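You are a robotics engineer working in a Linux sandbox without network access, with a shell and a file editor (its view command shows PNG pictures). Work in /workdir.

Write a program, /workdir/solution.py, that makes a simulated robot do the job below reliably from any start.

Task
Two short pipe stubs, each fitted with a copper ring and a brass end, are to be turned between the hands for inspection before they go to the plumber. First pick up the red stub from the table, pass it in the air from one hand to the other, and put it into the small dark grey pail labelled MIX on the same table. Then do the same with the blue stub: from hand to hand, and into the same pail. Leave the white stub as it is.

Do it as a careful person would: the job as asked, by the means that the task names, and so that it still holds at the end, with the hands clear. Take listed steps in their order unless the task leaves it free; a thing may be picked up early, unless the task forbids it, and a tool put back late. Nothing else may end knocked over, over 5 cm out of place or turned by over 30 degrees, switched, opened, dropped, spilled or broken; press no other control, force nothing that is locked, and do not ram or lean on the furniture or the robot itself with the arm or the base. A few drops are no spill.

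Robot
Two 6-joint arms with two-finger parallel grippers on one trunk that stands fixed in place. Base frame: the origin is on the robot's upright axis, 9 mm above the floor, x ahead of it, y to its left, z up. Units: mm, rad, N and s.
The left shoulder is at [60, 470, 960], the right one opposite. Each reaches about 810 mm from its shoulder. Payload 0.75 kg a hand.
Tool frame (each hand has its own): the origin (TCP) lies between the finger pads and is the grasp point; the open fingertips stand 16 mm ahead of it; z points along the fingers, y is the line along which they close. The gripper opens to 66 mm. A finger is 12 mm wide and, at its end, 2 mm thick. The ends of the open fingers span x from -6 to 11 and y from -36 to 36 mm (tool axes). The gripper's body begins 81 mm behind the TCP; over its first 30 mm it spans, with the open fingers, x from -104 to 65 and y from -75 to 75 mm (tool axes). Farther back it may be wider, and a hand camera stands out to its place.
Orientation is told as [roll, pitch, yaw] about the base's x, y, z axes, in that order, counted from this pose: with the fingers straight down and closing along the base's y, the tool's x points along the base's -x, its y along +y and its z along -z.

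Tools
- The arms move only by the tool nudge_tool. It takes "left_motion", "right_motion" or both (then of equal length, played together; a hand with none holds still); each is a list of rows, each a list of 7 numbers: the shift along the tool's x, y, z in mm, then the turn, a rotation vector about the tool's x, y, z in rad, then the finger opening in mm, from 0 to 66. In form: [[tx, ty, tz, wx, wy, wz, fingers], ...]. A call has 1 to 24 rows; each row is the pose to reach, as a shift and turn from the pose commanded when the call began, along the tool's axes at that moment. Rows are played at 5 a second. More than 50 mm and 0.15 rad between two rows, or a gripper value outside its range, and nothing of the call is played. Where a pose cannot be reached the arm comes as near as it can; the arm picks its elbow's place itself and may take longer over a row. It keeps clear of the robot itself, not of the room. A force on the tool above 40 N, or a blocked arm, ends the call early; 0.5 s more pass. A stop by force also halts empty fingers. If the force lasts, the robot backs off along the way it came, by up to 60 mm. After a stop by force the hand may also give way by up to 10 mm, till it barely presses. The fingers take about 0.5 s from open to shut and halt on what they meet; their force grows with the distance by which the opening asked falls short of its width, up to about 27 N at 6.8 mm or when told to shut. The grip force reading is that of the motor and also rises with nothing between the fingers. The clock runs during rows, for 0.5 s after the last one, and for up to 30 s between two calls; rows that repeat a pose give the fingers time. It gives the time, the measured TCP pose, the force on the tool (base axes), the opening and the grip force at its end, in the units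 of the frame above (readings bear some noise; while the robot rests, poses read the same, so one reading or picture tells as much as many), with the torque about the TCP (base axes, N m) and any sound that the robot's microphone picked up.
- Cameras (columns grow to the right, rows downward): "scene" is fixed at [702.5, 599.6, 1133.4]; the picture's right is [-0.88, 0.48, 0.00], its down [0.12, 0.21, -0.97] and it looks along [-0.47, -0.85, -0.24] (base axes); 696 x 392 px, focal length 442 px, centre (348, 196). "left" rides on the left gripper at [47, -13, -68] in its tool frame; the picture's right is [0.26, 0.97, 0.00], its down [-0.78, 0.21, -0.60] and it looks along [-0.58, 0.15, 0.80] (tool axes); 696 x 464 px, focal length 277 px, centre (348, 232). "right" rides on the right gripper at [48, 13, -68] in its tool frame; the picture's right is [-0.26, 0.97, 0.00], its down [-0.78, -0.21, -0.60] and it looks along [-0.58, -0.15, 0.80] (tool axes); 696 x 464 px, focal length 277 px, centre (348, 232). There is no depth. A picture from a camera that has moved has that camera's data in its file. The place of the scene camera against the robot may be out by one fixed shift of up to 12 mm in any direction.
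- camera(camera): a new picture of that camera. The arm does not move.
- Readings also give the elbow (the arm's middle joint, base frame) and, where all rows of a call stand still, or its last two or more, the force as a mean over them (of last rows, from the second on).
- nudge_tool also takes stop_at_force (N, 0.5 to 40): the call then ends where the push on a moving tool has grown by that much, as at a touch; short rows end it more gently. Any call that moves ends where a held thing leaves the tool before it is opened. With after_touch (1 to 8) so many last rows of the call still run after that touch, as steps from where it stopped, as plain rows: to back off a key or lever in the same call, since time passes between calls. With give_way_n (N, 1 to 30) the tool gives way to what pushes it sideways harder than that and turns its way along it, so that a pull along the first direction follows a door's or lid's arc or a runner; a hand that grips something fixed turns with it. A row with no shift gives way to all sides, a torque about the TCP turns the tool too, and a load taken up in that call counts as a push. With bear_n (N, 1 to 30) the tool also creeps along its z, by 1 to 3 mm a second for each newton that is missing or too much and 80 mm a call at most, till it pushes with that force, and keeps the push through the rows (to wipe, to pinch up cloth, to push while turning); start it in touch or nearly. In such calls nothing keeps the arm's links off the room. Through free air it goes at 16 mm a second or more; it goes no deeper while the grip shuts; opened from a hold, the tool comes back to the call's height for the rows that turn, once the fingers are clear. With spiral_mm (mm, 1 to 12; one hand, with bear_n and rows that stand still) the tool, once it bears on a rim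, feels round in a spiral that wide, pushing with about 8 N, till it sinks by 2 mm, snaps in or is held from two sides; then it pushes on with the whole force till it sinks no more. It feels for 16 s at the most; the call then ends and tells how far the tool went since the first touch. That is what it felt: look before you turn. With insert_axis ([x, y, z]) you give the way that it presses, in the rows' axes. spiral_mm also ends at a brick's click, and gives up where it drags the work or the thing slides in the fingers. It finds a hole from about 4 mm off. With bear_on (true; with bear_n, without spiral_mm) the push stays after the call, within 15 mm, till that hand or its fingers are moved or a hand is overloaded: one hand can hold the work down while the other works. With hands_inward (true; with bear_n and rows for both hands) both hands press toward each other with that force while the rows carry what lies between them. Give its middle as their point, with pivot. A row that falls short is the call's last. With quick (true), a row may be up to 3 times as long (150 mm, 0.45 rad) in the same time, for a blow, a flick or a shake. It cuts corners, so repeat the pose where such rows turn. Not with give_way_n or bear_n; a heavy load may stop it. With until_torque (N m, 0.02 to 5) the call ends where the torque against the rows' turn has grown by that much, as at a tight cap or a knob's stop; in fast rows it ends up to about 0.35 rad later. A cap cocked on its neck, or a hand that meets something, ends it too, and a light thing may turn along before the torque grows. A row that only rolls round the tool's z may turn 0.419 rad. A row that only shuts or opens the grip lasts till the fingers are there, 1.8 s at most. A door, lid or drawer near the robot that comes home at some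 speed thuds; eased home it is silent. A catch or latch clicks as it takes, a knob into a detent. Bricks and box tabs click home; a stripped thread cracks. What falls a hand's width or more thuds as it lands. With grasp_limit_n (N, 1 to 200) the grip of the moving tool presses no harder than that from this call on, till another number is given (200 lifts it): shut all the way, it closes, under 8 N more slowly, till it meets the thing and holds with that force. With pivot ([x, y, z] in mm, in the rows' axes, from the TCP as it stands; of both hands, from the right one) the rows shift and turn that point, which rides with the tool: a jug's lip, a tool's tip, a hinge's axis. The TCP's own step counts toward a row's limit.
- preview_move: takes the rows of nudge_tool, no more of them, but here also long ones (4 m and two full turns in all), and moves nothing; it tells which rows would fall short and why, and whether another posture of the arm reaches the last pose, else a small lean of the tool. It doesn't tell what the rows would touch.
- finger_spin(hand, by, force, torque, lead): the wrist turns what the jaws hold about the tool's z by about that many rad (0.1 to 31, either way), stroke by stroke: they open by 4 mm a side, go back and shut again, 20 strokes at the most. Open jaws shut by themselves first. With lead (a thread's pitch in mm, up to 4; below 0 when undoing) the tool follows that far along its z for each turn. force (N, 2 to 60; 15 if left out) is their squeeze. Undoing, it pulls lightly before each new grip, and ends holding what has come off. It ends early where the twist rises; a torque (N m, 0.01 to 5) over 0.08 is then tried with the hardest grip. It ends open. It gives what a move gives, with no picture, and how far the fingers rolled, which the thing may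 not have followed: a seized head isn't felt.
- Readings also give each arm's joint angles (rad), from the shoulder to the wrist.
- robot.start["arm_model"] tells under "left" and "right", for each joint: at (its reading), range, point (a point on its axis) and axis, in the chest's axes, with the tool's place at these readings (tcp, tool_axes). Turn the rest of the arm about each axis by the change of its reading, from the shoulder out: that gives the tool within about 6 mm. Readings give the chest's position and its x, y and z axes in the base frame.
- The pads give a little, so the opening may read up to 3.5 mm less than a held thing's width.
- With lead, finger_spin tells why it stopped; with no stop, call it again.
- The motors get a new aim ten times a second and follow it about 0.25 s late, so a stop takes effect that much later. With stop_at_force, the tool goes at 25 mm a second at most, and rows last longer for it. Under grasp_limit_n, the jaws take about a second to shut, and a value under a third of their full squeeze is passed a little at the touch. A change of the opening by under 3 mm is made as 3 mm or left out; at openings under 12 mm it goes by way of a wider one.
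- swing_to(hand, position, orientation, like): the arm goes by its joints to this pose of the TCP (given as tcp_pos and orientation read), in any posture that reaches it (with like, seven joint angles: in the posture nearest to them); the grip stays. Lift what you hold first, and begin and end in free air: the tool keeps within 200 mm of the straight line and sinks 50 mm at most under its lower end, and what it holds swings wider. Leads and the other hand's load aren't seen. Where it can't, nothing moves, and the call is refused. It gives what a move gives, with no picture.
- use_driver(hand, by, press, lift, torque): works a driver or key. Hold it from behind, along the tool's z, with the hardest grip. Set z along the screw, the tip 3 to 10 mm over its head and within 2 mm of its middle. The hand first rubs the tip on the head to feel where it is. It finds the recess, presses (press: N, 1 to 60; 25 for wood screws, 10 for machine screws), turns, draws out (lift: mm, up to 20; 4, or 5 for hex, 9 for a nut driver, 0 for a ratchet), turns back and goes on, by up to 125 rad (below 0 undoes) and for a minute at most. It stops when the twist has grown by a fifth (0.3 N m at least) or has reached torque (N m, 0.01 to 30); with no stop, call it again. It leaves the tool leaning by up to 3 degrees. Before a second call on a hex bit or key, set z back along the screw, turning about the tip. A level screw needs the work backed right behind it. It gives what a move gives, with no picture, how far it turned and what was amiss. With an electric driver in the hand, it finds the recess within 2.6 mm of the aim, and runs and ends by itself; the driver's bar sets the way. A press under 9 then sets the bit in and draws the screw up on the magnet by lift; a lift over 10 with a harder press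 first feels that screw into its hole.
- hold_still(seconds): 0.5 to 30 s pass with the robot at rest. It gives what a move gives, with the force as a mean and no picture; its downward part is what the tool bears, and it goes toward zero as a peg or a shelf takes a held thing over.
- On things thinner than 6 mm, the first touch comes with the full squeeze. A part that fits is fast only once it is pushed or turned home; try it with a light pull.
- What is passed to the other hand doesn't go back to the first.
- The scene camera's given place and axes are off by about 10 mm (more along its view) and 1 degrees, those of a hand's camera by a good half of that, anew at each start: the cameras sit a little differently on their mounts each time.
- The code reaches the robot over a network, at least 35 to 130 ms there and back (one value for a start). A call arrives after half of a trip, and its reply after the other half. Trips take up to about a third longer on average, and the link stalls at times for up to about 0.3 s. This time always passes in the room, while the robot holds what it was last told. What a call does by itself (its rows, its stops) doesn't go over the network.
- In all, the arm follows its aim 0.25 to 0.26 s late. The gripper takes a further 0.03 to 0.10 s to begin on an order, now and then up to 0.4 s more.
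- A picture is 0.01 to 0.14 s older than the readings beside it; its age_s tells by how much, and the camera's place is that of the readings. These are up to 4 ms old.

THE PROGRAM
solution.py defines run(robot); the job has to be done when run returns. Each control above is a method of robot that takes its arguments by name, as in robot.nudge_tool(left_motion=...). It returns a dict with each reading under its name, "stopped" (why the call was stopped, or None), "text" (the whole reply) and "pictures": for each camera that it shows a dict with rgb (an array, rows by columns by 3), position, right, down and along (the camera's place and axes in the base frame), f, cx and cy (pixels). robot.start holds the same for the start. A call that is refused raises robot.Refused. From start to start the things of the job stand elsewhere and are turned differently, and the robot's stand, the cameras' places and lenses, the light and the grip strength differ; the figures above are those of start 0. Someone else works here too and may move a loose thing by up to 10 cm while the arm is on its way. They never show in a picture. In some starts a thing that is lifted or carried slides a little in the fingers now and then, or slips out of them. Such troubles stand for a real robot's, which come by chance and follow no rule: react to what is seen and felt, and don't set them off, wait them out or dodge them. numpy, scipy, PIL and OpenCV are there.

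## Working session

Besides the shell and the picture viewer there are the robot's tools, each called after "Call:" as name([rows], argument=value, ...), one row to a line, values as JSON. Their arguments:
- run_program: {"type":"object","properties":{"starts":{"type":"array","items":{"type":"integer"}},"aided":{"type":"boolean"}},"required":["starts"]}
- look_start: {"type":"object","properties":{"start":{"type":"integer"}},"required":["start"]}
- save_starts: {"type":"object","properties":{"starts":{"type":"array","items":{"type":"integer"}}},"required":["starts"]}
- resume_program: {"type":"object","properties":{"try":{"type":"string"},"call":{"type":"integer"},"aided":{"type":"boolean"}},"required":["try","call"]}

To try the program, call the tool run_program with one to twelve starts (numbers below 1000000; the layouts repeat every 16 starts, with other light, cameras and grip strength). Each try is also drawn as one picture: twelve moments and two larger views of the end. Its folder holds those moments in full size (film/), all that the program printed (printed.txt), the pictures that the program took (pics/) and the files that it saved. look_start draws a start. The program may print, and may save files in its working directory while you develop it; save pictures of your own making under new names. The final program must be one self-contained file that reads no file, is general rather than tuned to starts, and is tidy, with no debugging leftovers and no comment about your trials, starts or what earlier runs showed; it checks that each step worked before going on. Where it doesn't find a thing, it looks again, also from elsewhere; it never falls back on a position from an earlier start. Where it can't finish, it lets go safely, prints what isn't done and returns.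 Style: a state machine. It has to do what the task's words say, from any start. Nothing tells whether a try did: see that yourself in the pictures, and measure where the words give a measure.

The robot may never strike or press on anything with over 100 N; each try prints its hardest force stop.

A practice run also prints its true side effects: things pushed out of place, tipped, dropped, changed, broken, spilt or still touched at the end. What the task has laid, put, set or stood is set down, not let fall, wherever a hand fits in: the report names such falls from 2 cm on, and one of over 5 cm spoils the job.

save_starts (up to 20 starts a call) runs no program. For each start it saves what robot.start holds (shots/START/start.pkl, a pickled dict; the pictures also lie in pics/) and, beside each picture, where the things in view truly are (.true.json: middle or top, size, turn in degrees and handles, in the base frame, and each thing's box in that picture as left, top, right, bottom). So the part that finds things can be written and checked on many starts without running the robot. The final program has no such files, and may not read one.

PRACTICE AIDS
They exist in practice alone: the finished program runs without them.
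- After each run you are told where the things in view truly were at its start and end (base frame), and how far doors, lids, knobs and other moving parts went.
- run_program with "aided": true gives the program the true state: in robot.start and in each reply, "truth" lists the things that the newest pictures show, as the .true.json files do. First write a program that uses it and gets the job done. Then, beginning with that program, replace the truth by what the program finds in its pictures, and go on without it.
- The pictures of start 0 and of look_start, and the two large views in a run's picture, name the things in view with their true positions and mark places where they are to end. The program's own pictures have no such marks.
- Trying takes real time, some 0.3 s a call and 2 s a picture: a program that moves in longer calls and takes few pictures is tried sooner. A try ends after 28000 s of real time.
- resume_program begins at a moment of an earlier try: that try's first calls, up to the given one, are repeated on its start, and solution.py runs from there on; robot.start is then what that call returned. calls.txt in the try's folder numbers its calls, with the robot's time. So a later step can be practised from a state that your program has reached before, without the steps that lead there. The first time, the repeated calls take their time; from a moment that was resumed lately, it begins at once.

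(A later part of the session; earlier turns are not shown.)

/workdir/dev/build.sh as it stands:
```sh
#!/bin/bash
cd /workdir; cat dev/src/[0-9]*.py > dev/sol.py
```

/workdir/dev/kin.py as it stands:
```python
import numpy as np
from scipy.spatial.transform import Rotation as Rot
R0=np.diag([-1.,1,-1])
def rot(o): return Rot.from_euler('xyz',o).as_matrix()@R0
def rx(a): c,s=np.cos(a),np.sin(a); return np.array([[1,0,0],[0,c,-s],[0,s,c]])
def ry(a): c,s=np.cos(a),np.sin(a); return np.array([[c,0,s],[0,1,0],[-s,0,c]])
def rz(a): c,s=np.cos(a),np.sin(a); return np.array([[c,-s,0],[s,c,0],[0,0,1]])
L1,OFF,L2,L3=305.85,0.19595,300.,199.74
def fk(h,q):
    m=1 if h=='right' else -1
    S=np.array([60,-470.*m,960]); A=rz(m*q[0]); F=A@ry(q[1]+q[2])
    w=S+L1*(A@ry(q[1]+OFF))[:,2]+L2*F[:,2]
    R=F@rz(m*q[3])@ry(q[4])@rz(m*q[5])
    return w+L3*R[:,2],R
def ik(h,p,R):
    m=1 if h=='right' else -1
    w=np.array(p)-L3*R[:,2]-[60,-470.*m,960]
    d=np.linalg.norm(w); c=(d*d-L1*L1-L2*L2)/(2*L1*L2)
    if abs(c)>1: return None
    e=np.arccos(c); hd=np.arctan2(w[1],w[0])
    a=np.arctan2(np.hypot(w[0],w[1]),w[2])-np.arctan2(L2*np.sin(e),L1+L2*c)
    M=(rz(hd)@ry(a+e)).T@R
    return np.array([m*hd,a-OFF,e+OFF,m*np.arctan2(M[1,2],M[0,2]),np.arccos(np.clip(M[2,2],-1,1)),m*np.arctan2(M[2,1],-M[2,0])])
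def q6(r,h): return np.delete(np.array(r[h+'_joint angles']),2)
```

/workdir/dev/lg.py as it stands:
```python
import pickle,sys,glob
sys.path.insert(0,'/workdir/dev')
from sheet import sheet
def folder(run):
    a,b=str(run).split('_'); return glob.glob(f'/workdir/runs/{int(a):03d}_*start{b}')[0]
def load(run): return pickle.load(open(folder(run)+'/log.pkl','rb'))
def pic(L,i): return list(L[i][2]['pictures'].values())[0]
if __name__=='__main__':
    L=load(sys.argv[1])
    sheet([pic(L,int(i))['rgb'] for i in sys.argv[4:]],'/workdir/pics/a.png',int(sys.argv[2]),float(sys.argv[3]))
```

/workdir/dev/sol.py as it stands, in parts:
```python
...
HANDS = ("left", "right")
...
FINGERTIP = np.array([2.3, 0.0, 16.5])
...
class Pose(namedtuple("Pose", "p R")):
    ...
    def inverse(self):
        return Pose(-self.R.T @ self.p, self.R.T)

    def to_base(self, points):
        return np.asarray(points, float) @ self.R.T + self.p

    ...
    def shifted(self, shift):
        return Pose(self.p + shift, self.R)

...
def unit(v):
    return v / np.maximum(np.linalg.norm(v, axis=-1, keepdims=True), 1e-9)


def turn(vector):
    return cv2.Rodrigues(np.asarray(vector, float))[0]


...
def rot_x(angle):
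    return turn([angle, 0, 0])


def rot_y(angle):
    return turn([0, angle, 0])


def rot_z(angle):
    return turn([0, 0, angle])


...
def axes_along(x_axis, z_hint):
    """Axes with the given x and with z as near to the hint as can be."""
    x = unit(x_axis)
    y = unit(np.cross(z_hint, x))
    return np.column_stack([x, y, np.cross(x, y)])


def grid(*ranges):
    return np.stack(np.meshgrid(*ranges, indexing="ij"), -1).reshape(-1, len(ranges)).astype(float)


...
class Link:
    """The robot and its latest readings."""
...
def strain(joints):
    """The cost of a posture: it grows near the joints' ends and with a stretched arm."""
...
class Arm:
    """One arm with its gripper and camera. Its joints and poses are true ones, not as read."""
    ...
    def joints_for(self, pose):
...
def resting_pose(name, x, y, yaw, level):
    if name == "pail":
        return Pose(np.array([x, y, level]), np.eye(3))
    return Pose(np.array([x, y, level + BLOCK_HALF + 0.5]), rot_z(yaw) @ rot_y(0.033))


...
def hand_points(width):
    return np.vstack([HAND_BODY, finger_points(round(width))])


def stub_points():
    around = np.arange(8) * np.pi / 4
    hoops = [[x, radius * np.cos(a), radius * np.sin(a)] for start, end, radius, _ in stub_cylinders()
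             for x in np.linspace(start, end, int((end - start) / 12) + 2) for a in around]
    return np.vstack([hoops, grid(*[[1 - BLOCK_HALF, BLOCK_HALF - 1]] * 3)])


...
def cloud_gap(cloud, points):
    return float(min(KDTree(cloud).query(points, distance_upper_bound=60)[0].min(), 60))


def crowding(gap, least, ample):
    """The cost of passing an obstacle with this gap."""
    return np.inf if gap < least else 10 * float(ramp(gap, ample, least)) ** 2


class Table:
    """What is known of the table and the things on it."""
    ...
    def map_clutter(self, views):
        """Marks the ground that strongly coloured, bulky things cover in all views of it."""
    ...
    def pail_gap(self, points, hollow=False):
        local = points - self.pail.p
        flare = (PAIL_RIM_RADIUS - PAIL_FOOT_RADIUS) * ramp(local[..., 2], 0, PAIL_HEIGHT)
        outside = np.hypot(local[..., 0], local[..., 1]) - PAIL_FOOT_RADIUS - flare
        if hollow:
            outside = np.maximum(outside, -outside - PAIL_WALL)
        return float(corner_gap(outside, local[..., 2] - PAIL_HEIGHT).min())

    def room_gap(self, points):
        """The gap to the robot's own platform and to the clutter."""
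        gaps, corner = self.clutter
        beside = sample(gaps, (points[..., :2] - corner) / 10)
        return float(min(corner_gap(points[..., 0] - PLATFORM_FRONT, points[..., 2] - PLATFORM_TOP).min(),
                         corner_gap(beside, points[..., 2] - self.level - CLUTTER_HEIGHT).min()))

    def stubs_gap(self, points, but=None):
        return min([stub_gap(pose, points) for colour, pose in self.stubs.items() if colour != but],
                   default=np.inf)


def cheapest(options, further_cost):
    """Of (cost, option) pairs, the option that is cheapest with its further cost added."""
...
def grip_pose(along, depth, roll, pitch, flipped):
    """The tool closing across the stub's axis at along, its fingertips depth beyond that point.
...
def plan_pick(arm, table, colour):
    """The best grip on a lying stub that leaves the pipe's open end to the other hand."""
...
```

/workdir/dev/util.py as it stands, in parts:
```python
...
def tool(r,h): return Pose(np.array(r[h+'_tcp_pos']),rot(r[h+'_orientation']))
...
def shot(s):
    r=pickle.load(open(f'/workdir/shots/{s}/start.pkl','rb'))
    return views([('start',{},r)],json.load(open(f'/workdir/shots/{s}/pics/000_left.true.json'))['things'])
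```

```bash
cd /workdir; bash dev/build.sh; cat > dev/world.py <<'E'
from util import *
class RB: pass
def world(s):
    r=pickle.load(open(f'/workdir/shots/{s}/start.pkl','rb')); rb=RB(); rb.start=r
    link=Link(rb); arms=[Arm(link,h) for h in HANDS]
    th=json.load(open(f'/workdir/shots/{s}/pics/000_scene.true.json'))['things']
    if sum('stub' in t['name'] for t in th)<3: th=json.load(open(f'/workdir/shots/{s}/pics/000_left.true.json'))['things']
    pail=[t for t in th if 'pail' in t['name']][0]; lev=pail['foot_top_z'][0]
    T=Table(lev); T.pail=Pose(np.array([*pail['centre'][:2],lev]),np.eye(3))
    for n,t in zip(('red','blue','white'),[t for t in th if 'stub' in t['name']]):
        y=np.radians(t['yaw'])+np.pi
        T.stubs[n]=resting_pose(n,t['centre'][0]-45.5*np.cos(y),t['centre'][1]-45.5*np.sin(y),y,lev)
    T.map_clutter([v[2] for v in shot(s)])
    return arms,T
E
cat > dev/t7.py <<'E'
from world import *
np.set_printoptions(precision=2)
for s in range(16):
    (L,R),T=world(s)
    for c in ('red','blue'):
        t=time.time(); g=plan_pick(L,T,c); st=T.stubs.pop(c)
        if g is None: print(s,c,None); continue
        tl=st@g.tool; pts=tl.to_base(hand_points(g.opening))
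        print(s,c,g.tool.to_base(FINGERTIP),g.tool.R[:,2],'flip' if g.tool.R[1,1]<0 else '',g.opening,L.joints_for(tl),'%.0f %.0f %.0f'%(T.pail_gap(pts),T.room_gap(pts),T.stubs_gap(pts)),'%.1fs'%(time.time()-t))
E
cd dev; python3 t7.py
```

```text
0 red [ 0.    0.   -8.34] [ 0.  0. -1.]  46 [0.81 0.87 1.17 0.03 1.09 1.93] 20 104 25 0.1s
0 blue [-1.91  0.   -7.11] [-0.26  0.   -0.97]  46 [0.92 0.76 1.43 0.25 0.72 2.38] 33 89 41 0.0s
1 red [42.    0.   -6.95] [ 0.  0. -1.]  34 [0.75 0.72 1.44 0.03 0.96 2.27] 49 57 5 0.1s
1 blue [-1.91  0.   -7.11] [-0.26  0.   -0.97]  46 [0.85 0.72 1.47 0.3  0.76 2.19] 24 113 50 0.0s
2 red [-1.91  0.   -7.11] [-0.26  0.   -0.97]  46 [0.79 0.77 1.36 0.26 0.79 2.31] 25 53 20 0.0s
2 blue [-1.91  0.   -7.11] [-0.26  0.   -0.97]  46 [0.95 0.8  1.32 0.21 0.78 2.49] 23 92 40 0.0s
3 red [ 0.    0.   -8.34] [ 0.  0. -1.]  46 [ 0.83  0.76  1.34 -0.01  1.07 -0.34] 37 121 6 0.0s
3 blue [-1.91  0.   -7.11] [-0.26  0.   -0.97]  46 [0.93 0.77 1.35 0.21 0.78 2.47] 47 95 41 0.0s
4 red [ 1.96  0.   -7.31] [ 0.26  0.   -0.97]  46 [ 0.83  0.57  1.77  0.1   0.58 -0.33] 40 88 42 0.0s
4 blue [ 0.    0.   -8.34] [ 0.  0. -1.] flip 46 [ 1.03  0.78  1.33 -0.01  1.    0.16] 34 60 28 0.0s
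5 red [ 0.    0.   -8.34] [ 0.  0. -1.]  46 [0.88 0.74 1.39 0.03 1.02 0.92] 30 111 24 0.0s
5 blue [ 0.    0.   -8.34] [ 0.  0. -1.]  46 [ 0.99  0.68  1.51 -0.04  0.96 -1.23] 51 54 61 0.1s
6 red [ 0.    0.   -8.34] [ 0.  0. -1.]  46 [0.97 0.77 1.34 0.02 1.   2.58] 49 78 24 0.1s
6 blue [ 0.    0.   -8.34] [ 0.  0. -1.] flip 46 [ 1.12  0.83  1.24  0.    1.04 -0.03] 29 26 47 0.0s
7 red [ 1.96  0.   -7.31] [ 0.26  0.   -0.97]  46 [ 0.65  0.65  1.55  0.27  0.86 -1.3 ] 28 74 30 0.1s
7 blue [ 0.    0.   -8.34] [ 0.  0. -1.]  46 [ 0.9   0.64  1.55 -0.03  0.97 -0.72] 60 87 95 0.0s
8 red [40.47  0.   -5.72] [-0.26  0.   -0.97]  46 [0.78 0.51 1.94 0.42 0.52 2.02] 20 31 6 0.1s
8 blue [ 0.    0.   -8.34] [ 0.  0. -1.]  46 [1.09 0.76 1.4  0.02 0.96 2.56] 14 24 18 0.1s
9 red [39.37  0.   -4.56] [-0.5   0.   -0.87] flip 46 [ 0.74  0.65  1.7   0.83  0.61 -1.59] 10 60 20 0.1s
9 blue [ 0.    0.   -8.34] [ 0.  0. -1.]  46 [1.1  0.88 1.1  0.02 1.13 2.56] 19 43 37 0.0s
10 red [ 1.96  0.   -7.31] [ 0.26  0.   -0.97]  46 [ 0.77  0.61  1.64  0.27  0.79 -1.2 ] 27 73 23 0.1s
10 blue [ 0.    0.   -8.34] [ 0.  0. -1.]  46 [1.05 0.75 1.35 0.02 1.02 2.57] 43 54 37 0.1s
11 red [ 0.    0.   -8.34] [ 0.  0. -1.]  46 [ 0.9   0.76  1.36 -0.02  1.05 -0.68] 27 87 9 0.0s
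11 blue [-1.91  0.   -7.11] [-0.26  0.   -0.97]  46 [1.01 0.78 1.34 0.22 0.78 2.44] 34 62 39 0.0s
12 red [40.47  0.   -5.72] [-0.26  0.   -0.97]  46 [0.85 0.56 1.83 0.36 0.54 2.18] 30 26 17 0.1s
12 blue [-1.91  0.   -7.11] [-0.26  0.   -0.97]  46 [ 1.09  0.8   1.35 -0.06  1.28 -0.16] 27 20 61 0.0s
13 red [-1.91  0.   -7.11] [-0.26  0.   -0.97]  46 [0.86 0.8  1.29 0.3  0.88 2.09] 69 100 15 0.0s
13 blue [ 0.    0.   -8.34] [ 0.  0. -1.]  46 [1.06 0.89 1.09 0.02 1.14 2.57] 61 64 24 0.0s
14 red [ 0.    0.   -8.34] [ 0.  0. -1.]  46 [ 0.77  0.91  1.08 -0.03  1.17 -1.1 ] 66 58 35 0.0s
14 blue [-1.91  0.   -7.11] [-0.26  0.   -0.97]  46 [0.94 0.86 1.21 0.3  0.92 2.05] 66 93 27 0.0s
15 red [-1.91  0.   -7.11] [-0.26  0.   -0.97]  46 [0.67 0.63 1.7  0.37 0.65 2.03] 29 37 7 0.1s
15 blue [ 0.    0.   -8.34] [ 0.  0. -1.]  46 [0.98 0.7  1.52 0.04 0.91 2.02] 28 54 28 0.1s
```

```bash
cd /workdir/dev; cat > t8.py <<'E'
from world import *
np.set_printoptions(precision=2)
(L,R),T=world(0)
g=grip_pose(0,8,0,0,False)
for pitch in (90,75,60,45,20,0):
  for h in (70,110,160,220,300):
    out=[]
    for x,y in ((330,50),(400,50)):
      for hd in range(-180,180,20):
        for el in range(0,76,15):
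            ax=rot_z(np.radians(hd))@rot_y(-np.radians(el))
            st=Pose(np.array([x,y,T.level+h]),ax)
            a=[(strain(L.joints_for(st@grip_pose(0,8,np.radians(r),0,False))),r) for r in range(-60,61,20)]
            b=[(strain(R.joints_for(st@grip_pose(90,8,np.radians(r),np.radians(pitch),False))),r) for r in range(-180,180,20)]
            out+=[(c1+c2,(x,y,hd,el,r1,r2,st)) for c1,r1 in a for c2,r2 in b if c1+c2<20]
    def parts(o):
        st=o[-1]; return st@grip_pose(0,8,np.radians(o[4]),0,False),st@grip_pose(90,8,np.radians(o[5]),np.radians(pitch),False)
    def fc(o):
        a,b=parts(o); pa,pb=a.to_base(hand_points(40)),b.to_base(hand_points(44)); p=np.vstack([pa,pb])
        return crowding(cloud_gap(pa,pb),20,50)+crowding(T.pail_gap(p),10,30)+crowding(T.room_gap(p),10,30)+crowding(p[:,2].min()-T.level,30,50)
    o=cheapest([(c+0.5*np.cos(np.radians(o[3])),o) for c,o in out],fc)
    if o:
        a,b=parts(o); qa,qb=L.joints_for(a),R.joints_for(b)
        print(pitch,h,o[:6],'%.1f %.1f %.1f'%(strain(qa),strain(qb),fc(o)),qa,qb)
E
python3 t8.py
```

```text
90 70 (330, 50, -140, 60, 0, -180) 0.0 0.0 0.0 [ 0.64  0.87  1.34  1.02  1.43 -2.23] [ 1.22  0.44  1.57 -0.39  0.71  0.76]
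90 110 (330, 50, -140, 60, 0, -180) 0.0 0.0 0.0 [ 0.64  0.79  1.34  1.01  1.47 -2.17] [ 1.22  0.39  1.5  -0.35  0.82  0.7 ]
90 160 (330, 50, -140, 60, 0, -180) 0.0 0.0 0.0 [ 0.64  0.7   1.32  1.    1.53 -2.08] [ 1.22  0.35  1.4  -0.31  0.96  0.64]
90 220 (330, 50, -140, 60, 0, -180) 0.0 0.0 0.0 [ 0.64  0.62  1.26  1.    1.61 -1.95] [ 1.22  0.33  1.22 -0.28  1.14  0.58]
90 300 (330, 50, -160, 45, 20, -180) 0.0 0.0 0.0 [ 0.69  0.45  1.17  0.84  1.59 -1.97] [ 1.41  0.34  1.09 -0.69  1.32  1.1 ]
75 70 (330, 50, -140, 60, 0, 100) 0.0 0.0 0.0 [ 0.64  0.87  1.34  1.02  1.43 -2.23] [ 1.32  0.52  1.47 -0.68  0.95  2.43]
75 110 (330, 50, -140, 60, 0, 100) 0.0 0.0 0.0 [ 0.64  0.79  1.34  1.01  1.47 -2.17] [ 1.32  0.47  1.41 -0.64  1.03  2.35]
75 160 (330, 50, -140, 60, 0, -80) 0.0 0.0 0.0 [ 0.64  0.7   1.32  1.    1.53 -2.08] [ 1.11  0.3   1.48  0.08  0.83 -1.44]
75 220 (330, 50, -140, 60, 0, -180) 0.0 0.0 0.0 [ 0.64  0.62  1.26  1.    1.61 -1.95] [ 1.27  0.21  1.51 -0.56  0.81  0.83]
75 300 (400, 50, -120, 60, 0, -180) 0.0 0.0 0.0 [ 0.55  0.54  1.12  1.05  1.5  -1.64] [ 0.97  0.26  1.17  0.07  0.93 -0.1 ]
60 70 (330, 50, -140, 60, 0, 100) 0.0 0.0 0.0 [ 0.64  0.87  1.34  1.02  1.43 -2.23] [ 1.39  0.66  1.3  -0.84  1.23  2.55]
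60 110 (330, 50, -140, 60, 0, 100) 0.0 0.0 0.0 [ 0.64  0.79  1.34  1.01  1.47 -2.17] [ 1.39  0.61  1.25 -0.82  1.3   2.47]
60 160 (330, 50, -140, 60, 0, 100) 0.0 0.0 0.0 [ 0.64  0.7   1.32  1.    1.53 -2.08] [ 1.39  0.57  1.15 -0.8   1.39  2.37]
60 220 (330, 50, -140, 60, 0, -100) 0.0 0.0 0.0 [ 0.64  0.62  1.26  1.    1.61 -1.95] [ 1.01  0.18  1.55  0.48  0.74 -1.48]
60 300 (400, 50, -120, 60, 0, -140) 0.0 0.0 0.0 [ 0.55  0.54  1.12  1.05  1.5  -1.64] [ 0.81  0.24  1.3   0.7   0.86 -1.29]
45 70 (330, 50, -140, 60, 0, 100) 0.0 0.0 0.0 [ 0.64  0.87  1.34  1.02  1.43 -2.23] [ 1.44  0.83  1.09 -0.97  1.51  2.58]
45 110 (330, 50, -140, 60, 0, 100) 0.0 0.0 0.0 [ 0.64  0.79  1.34  1.01  1.47 -2.17] [ 1.44  0.78  1.05 -0.97  1.56  2.5 ]
45 160 (330, 50, -120, 60, -20, 80) 0.0 0.0 0.0 [ 0.64  0.75  1.27  1.01  1.59 -1.9 ] [ 1.38  0.6   1.11 -0.84  1.47  2.4 ]
45 220 (330, 50, -140, 60, 0, -100) 0.0 0.0 0.0 [ 0.64  0.62  1.26  1.    1.61 -1.95] [ 0.9   0.2   1.63  1.    0.78 -1.97]
45 300 (400, 50, -120, 60, 0, 120) 0.0 0.0 0.0 [ 0.55  0.54  1.12  1.05  1.5  -1.64] [ 1.25  0.31  1.29 -1.05  1.01  1.8 ]
20 70 (330, 50, -80, 45, -40, 40) 0.1 0.0 0.1 [ 0.64  0.77  1.51  1.09  1.24 -1.65] [ 1.28  0.67  1.29 -0.77  1.24  2.56]
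20 110 (400, 50, -160, 60, 20, -60) 0.1 0.0 0.1 [ 0.56  0.98  0.99  1.02  1.6  -2.24] [ 0.74  0.77  1.08  1.05  1.34 -2.29]
20 160 (400, 50, -80, 45, -40, 60) 0.0 0.0 0.0 [ 0.57  0.79  1.14  0.99  1.49 -1.37] [ 1.18  0.5   1.4  -1.05  1.02  2.45]
20 220 (330, 50, -160, 60, 20, -60) 0.0 0.0 0.1 [ 0.63  0.6   1.32  1.05  1.57 -2.16] [ 0.83  0.48  1.21  1.02  1.34 -2.11]
20 300 (330, 50, -180, 45, 40, -60) 0.0 0.0 0.0 [ 0.64  0.43  1.28  1.    1.54 -2.29] [ 1.    0.19  1.4   0.74  0.86 -1.82]
0 70 (400, 50, 140, 0, 60, -40) 0.0 2.3 1.3 [0.55 0.96 1.17 1.05 1.41 2.59] [ 1.2   0.77  1.33 -0.54  0.42 -0.82]
0 110 (330, 50, 120, 0, 60, -40) 0.0 0.0 1.0 [0.66 0.89 1.16 0.93 1.63 2.54] [ 1.37  0.82  1.08 -0.69  0.86 -0.36]
0 160 (330, 50, 120, 0, 60, -60) 0.1 0.8 0.0 [0.66 0.81 1.14 0.94 1.69 2.62] [ 1.44  0.73  1.29 -1.26  0.81  0.14]
0 220 (330, 50, -60, 15, -60, 40) 0.0 0.0 1.0 [ 0.64  0.65  1.22  1.01  1.64 -0.69] [ 1.16  0.35  1.47 -0.72  0.97  2.43]
0 300 (330, 50, -60, 30, -60, 60) 0.1 0.3 0.0 [ 0.62  0.51  1.24  1.1   1.63 -0.81] [ 1.27  0.24  1.5  -1.14  1.01  2.47]
```

```bash
cd /workdir/dev; cat > t9.py <<'E'
from world import *
np.set_printoptions(precision=2)
SP=stub_points()
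def plan_place(arm, table, held, side):
    inward=unit((arm.shoulder-table.pail.p)*[1,1,0]); across=np.cross(UP,inward)
    stub=held.to_base(SP); hand=hand_points(30)
    options=[]
    feet=grid(np.arange(-36,37,12),np.arange(-36,37,12)); feet=feet[np.hypot(*feet.T)<40]
    for lean,spin in itertools.product(np.radians([0,8,16,24,32,40]),np.radians(np.arange(-180,180,30))):
        R=turn(lean*across)@axes_along(UP,inward)@rot_x(spin)@held.R.T
        pts=stub@R.T; foot=R@held.p; foot[2]=pts[:,2].min()
        for a,b in feet:
            tool=Pose(table.pail.p+a*inward+b*across+4*UP-foot,R)
            c=max(strain(arm.joints_for(tool)),strain(arm.joints_for(tool.shifted(140*UP))))
            options.append((c+((b-side*20)/15)**2+(a/30)**2+3*(lean-.25)**2,(tool,np.degrees(lean),np.degrees(spin),a,b)))
    def fc(o): return crowding(table.pail_gap(o[0].to_base(hand),True),3,22)+crowding(table.pail_gap(o[0].to_base(stub),True),2,16)
    o=cheapest(options,fc)
    if o: print('   ',np.array(o[1:]),'gap %.0f %.0f'%(table.pail_gap(o[0].to_base(hand),True),table.pail_gap(o[0].to_base(stub),True)),arm.joints_for(o[0]),arm.joints_for(o[0].shifted(140*UP))[2].round(2))
    else: print('   none')
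for s in (0,4,7,8,15):
    (L,R),T=world(s); print(s)
    for pitch in (90,75,60,45):
        plan_place(R,T,grip_pose(88,8,0,np.radians(pitch),False).inverse(),1)
E
time python3 t9.py
```

```text
0
    [  16. -150.  -24.   12.] gap 16 15 [0.73 0.72 1.17 0.01 0.97 2.59] 0.82
    [  8. -30. -24.  12.] gap 17 18 [ 0.78  0.72  1.18 -0.18  0.88  0.65] 0.85
    [  0. -30. -12.  12.] gap 11 27 [ 0.83  0.69  1.29 -0.42  0.76  0.85] 1.02
   none
4
   none
    [ 16.   0. -24.   0.] gap 7 20 [ 0.79  0.78  1.11 -0.    0.71  0.  ] 0.78
    [  0.   0. -12.   0.] gap 14 33 [ 0.79  0.84  0.99 -0.    0.79  0.  ] 0.57
   none
7
   none
   none
   none
   none
8
   none
    [ 16.   0. -24.   0.] gap 7 20 [ 0.93  0.83  1.02  0.    0.74 -0.  ] 0.66
    [  8.   0. -24.   0.] gap 7 21 [ 0.93  0.81  1.11  0.    0.56 -0.  ] 0.82
   none
15
   none
    [ 16.   0. -24.   0.] gap 7 20 [ 0.84  0.8   1.09 -0.    0.71 -0.  ] 0.77
    [  8. -30. -24.   0.] gap 9 19 [ 0.94  0.84  1.05 -0.47  0.73  0.91] 0.73
   none
real	0m5.312s
user	0m5.348s
sys	0m0.228s
```

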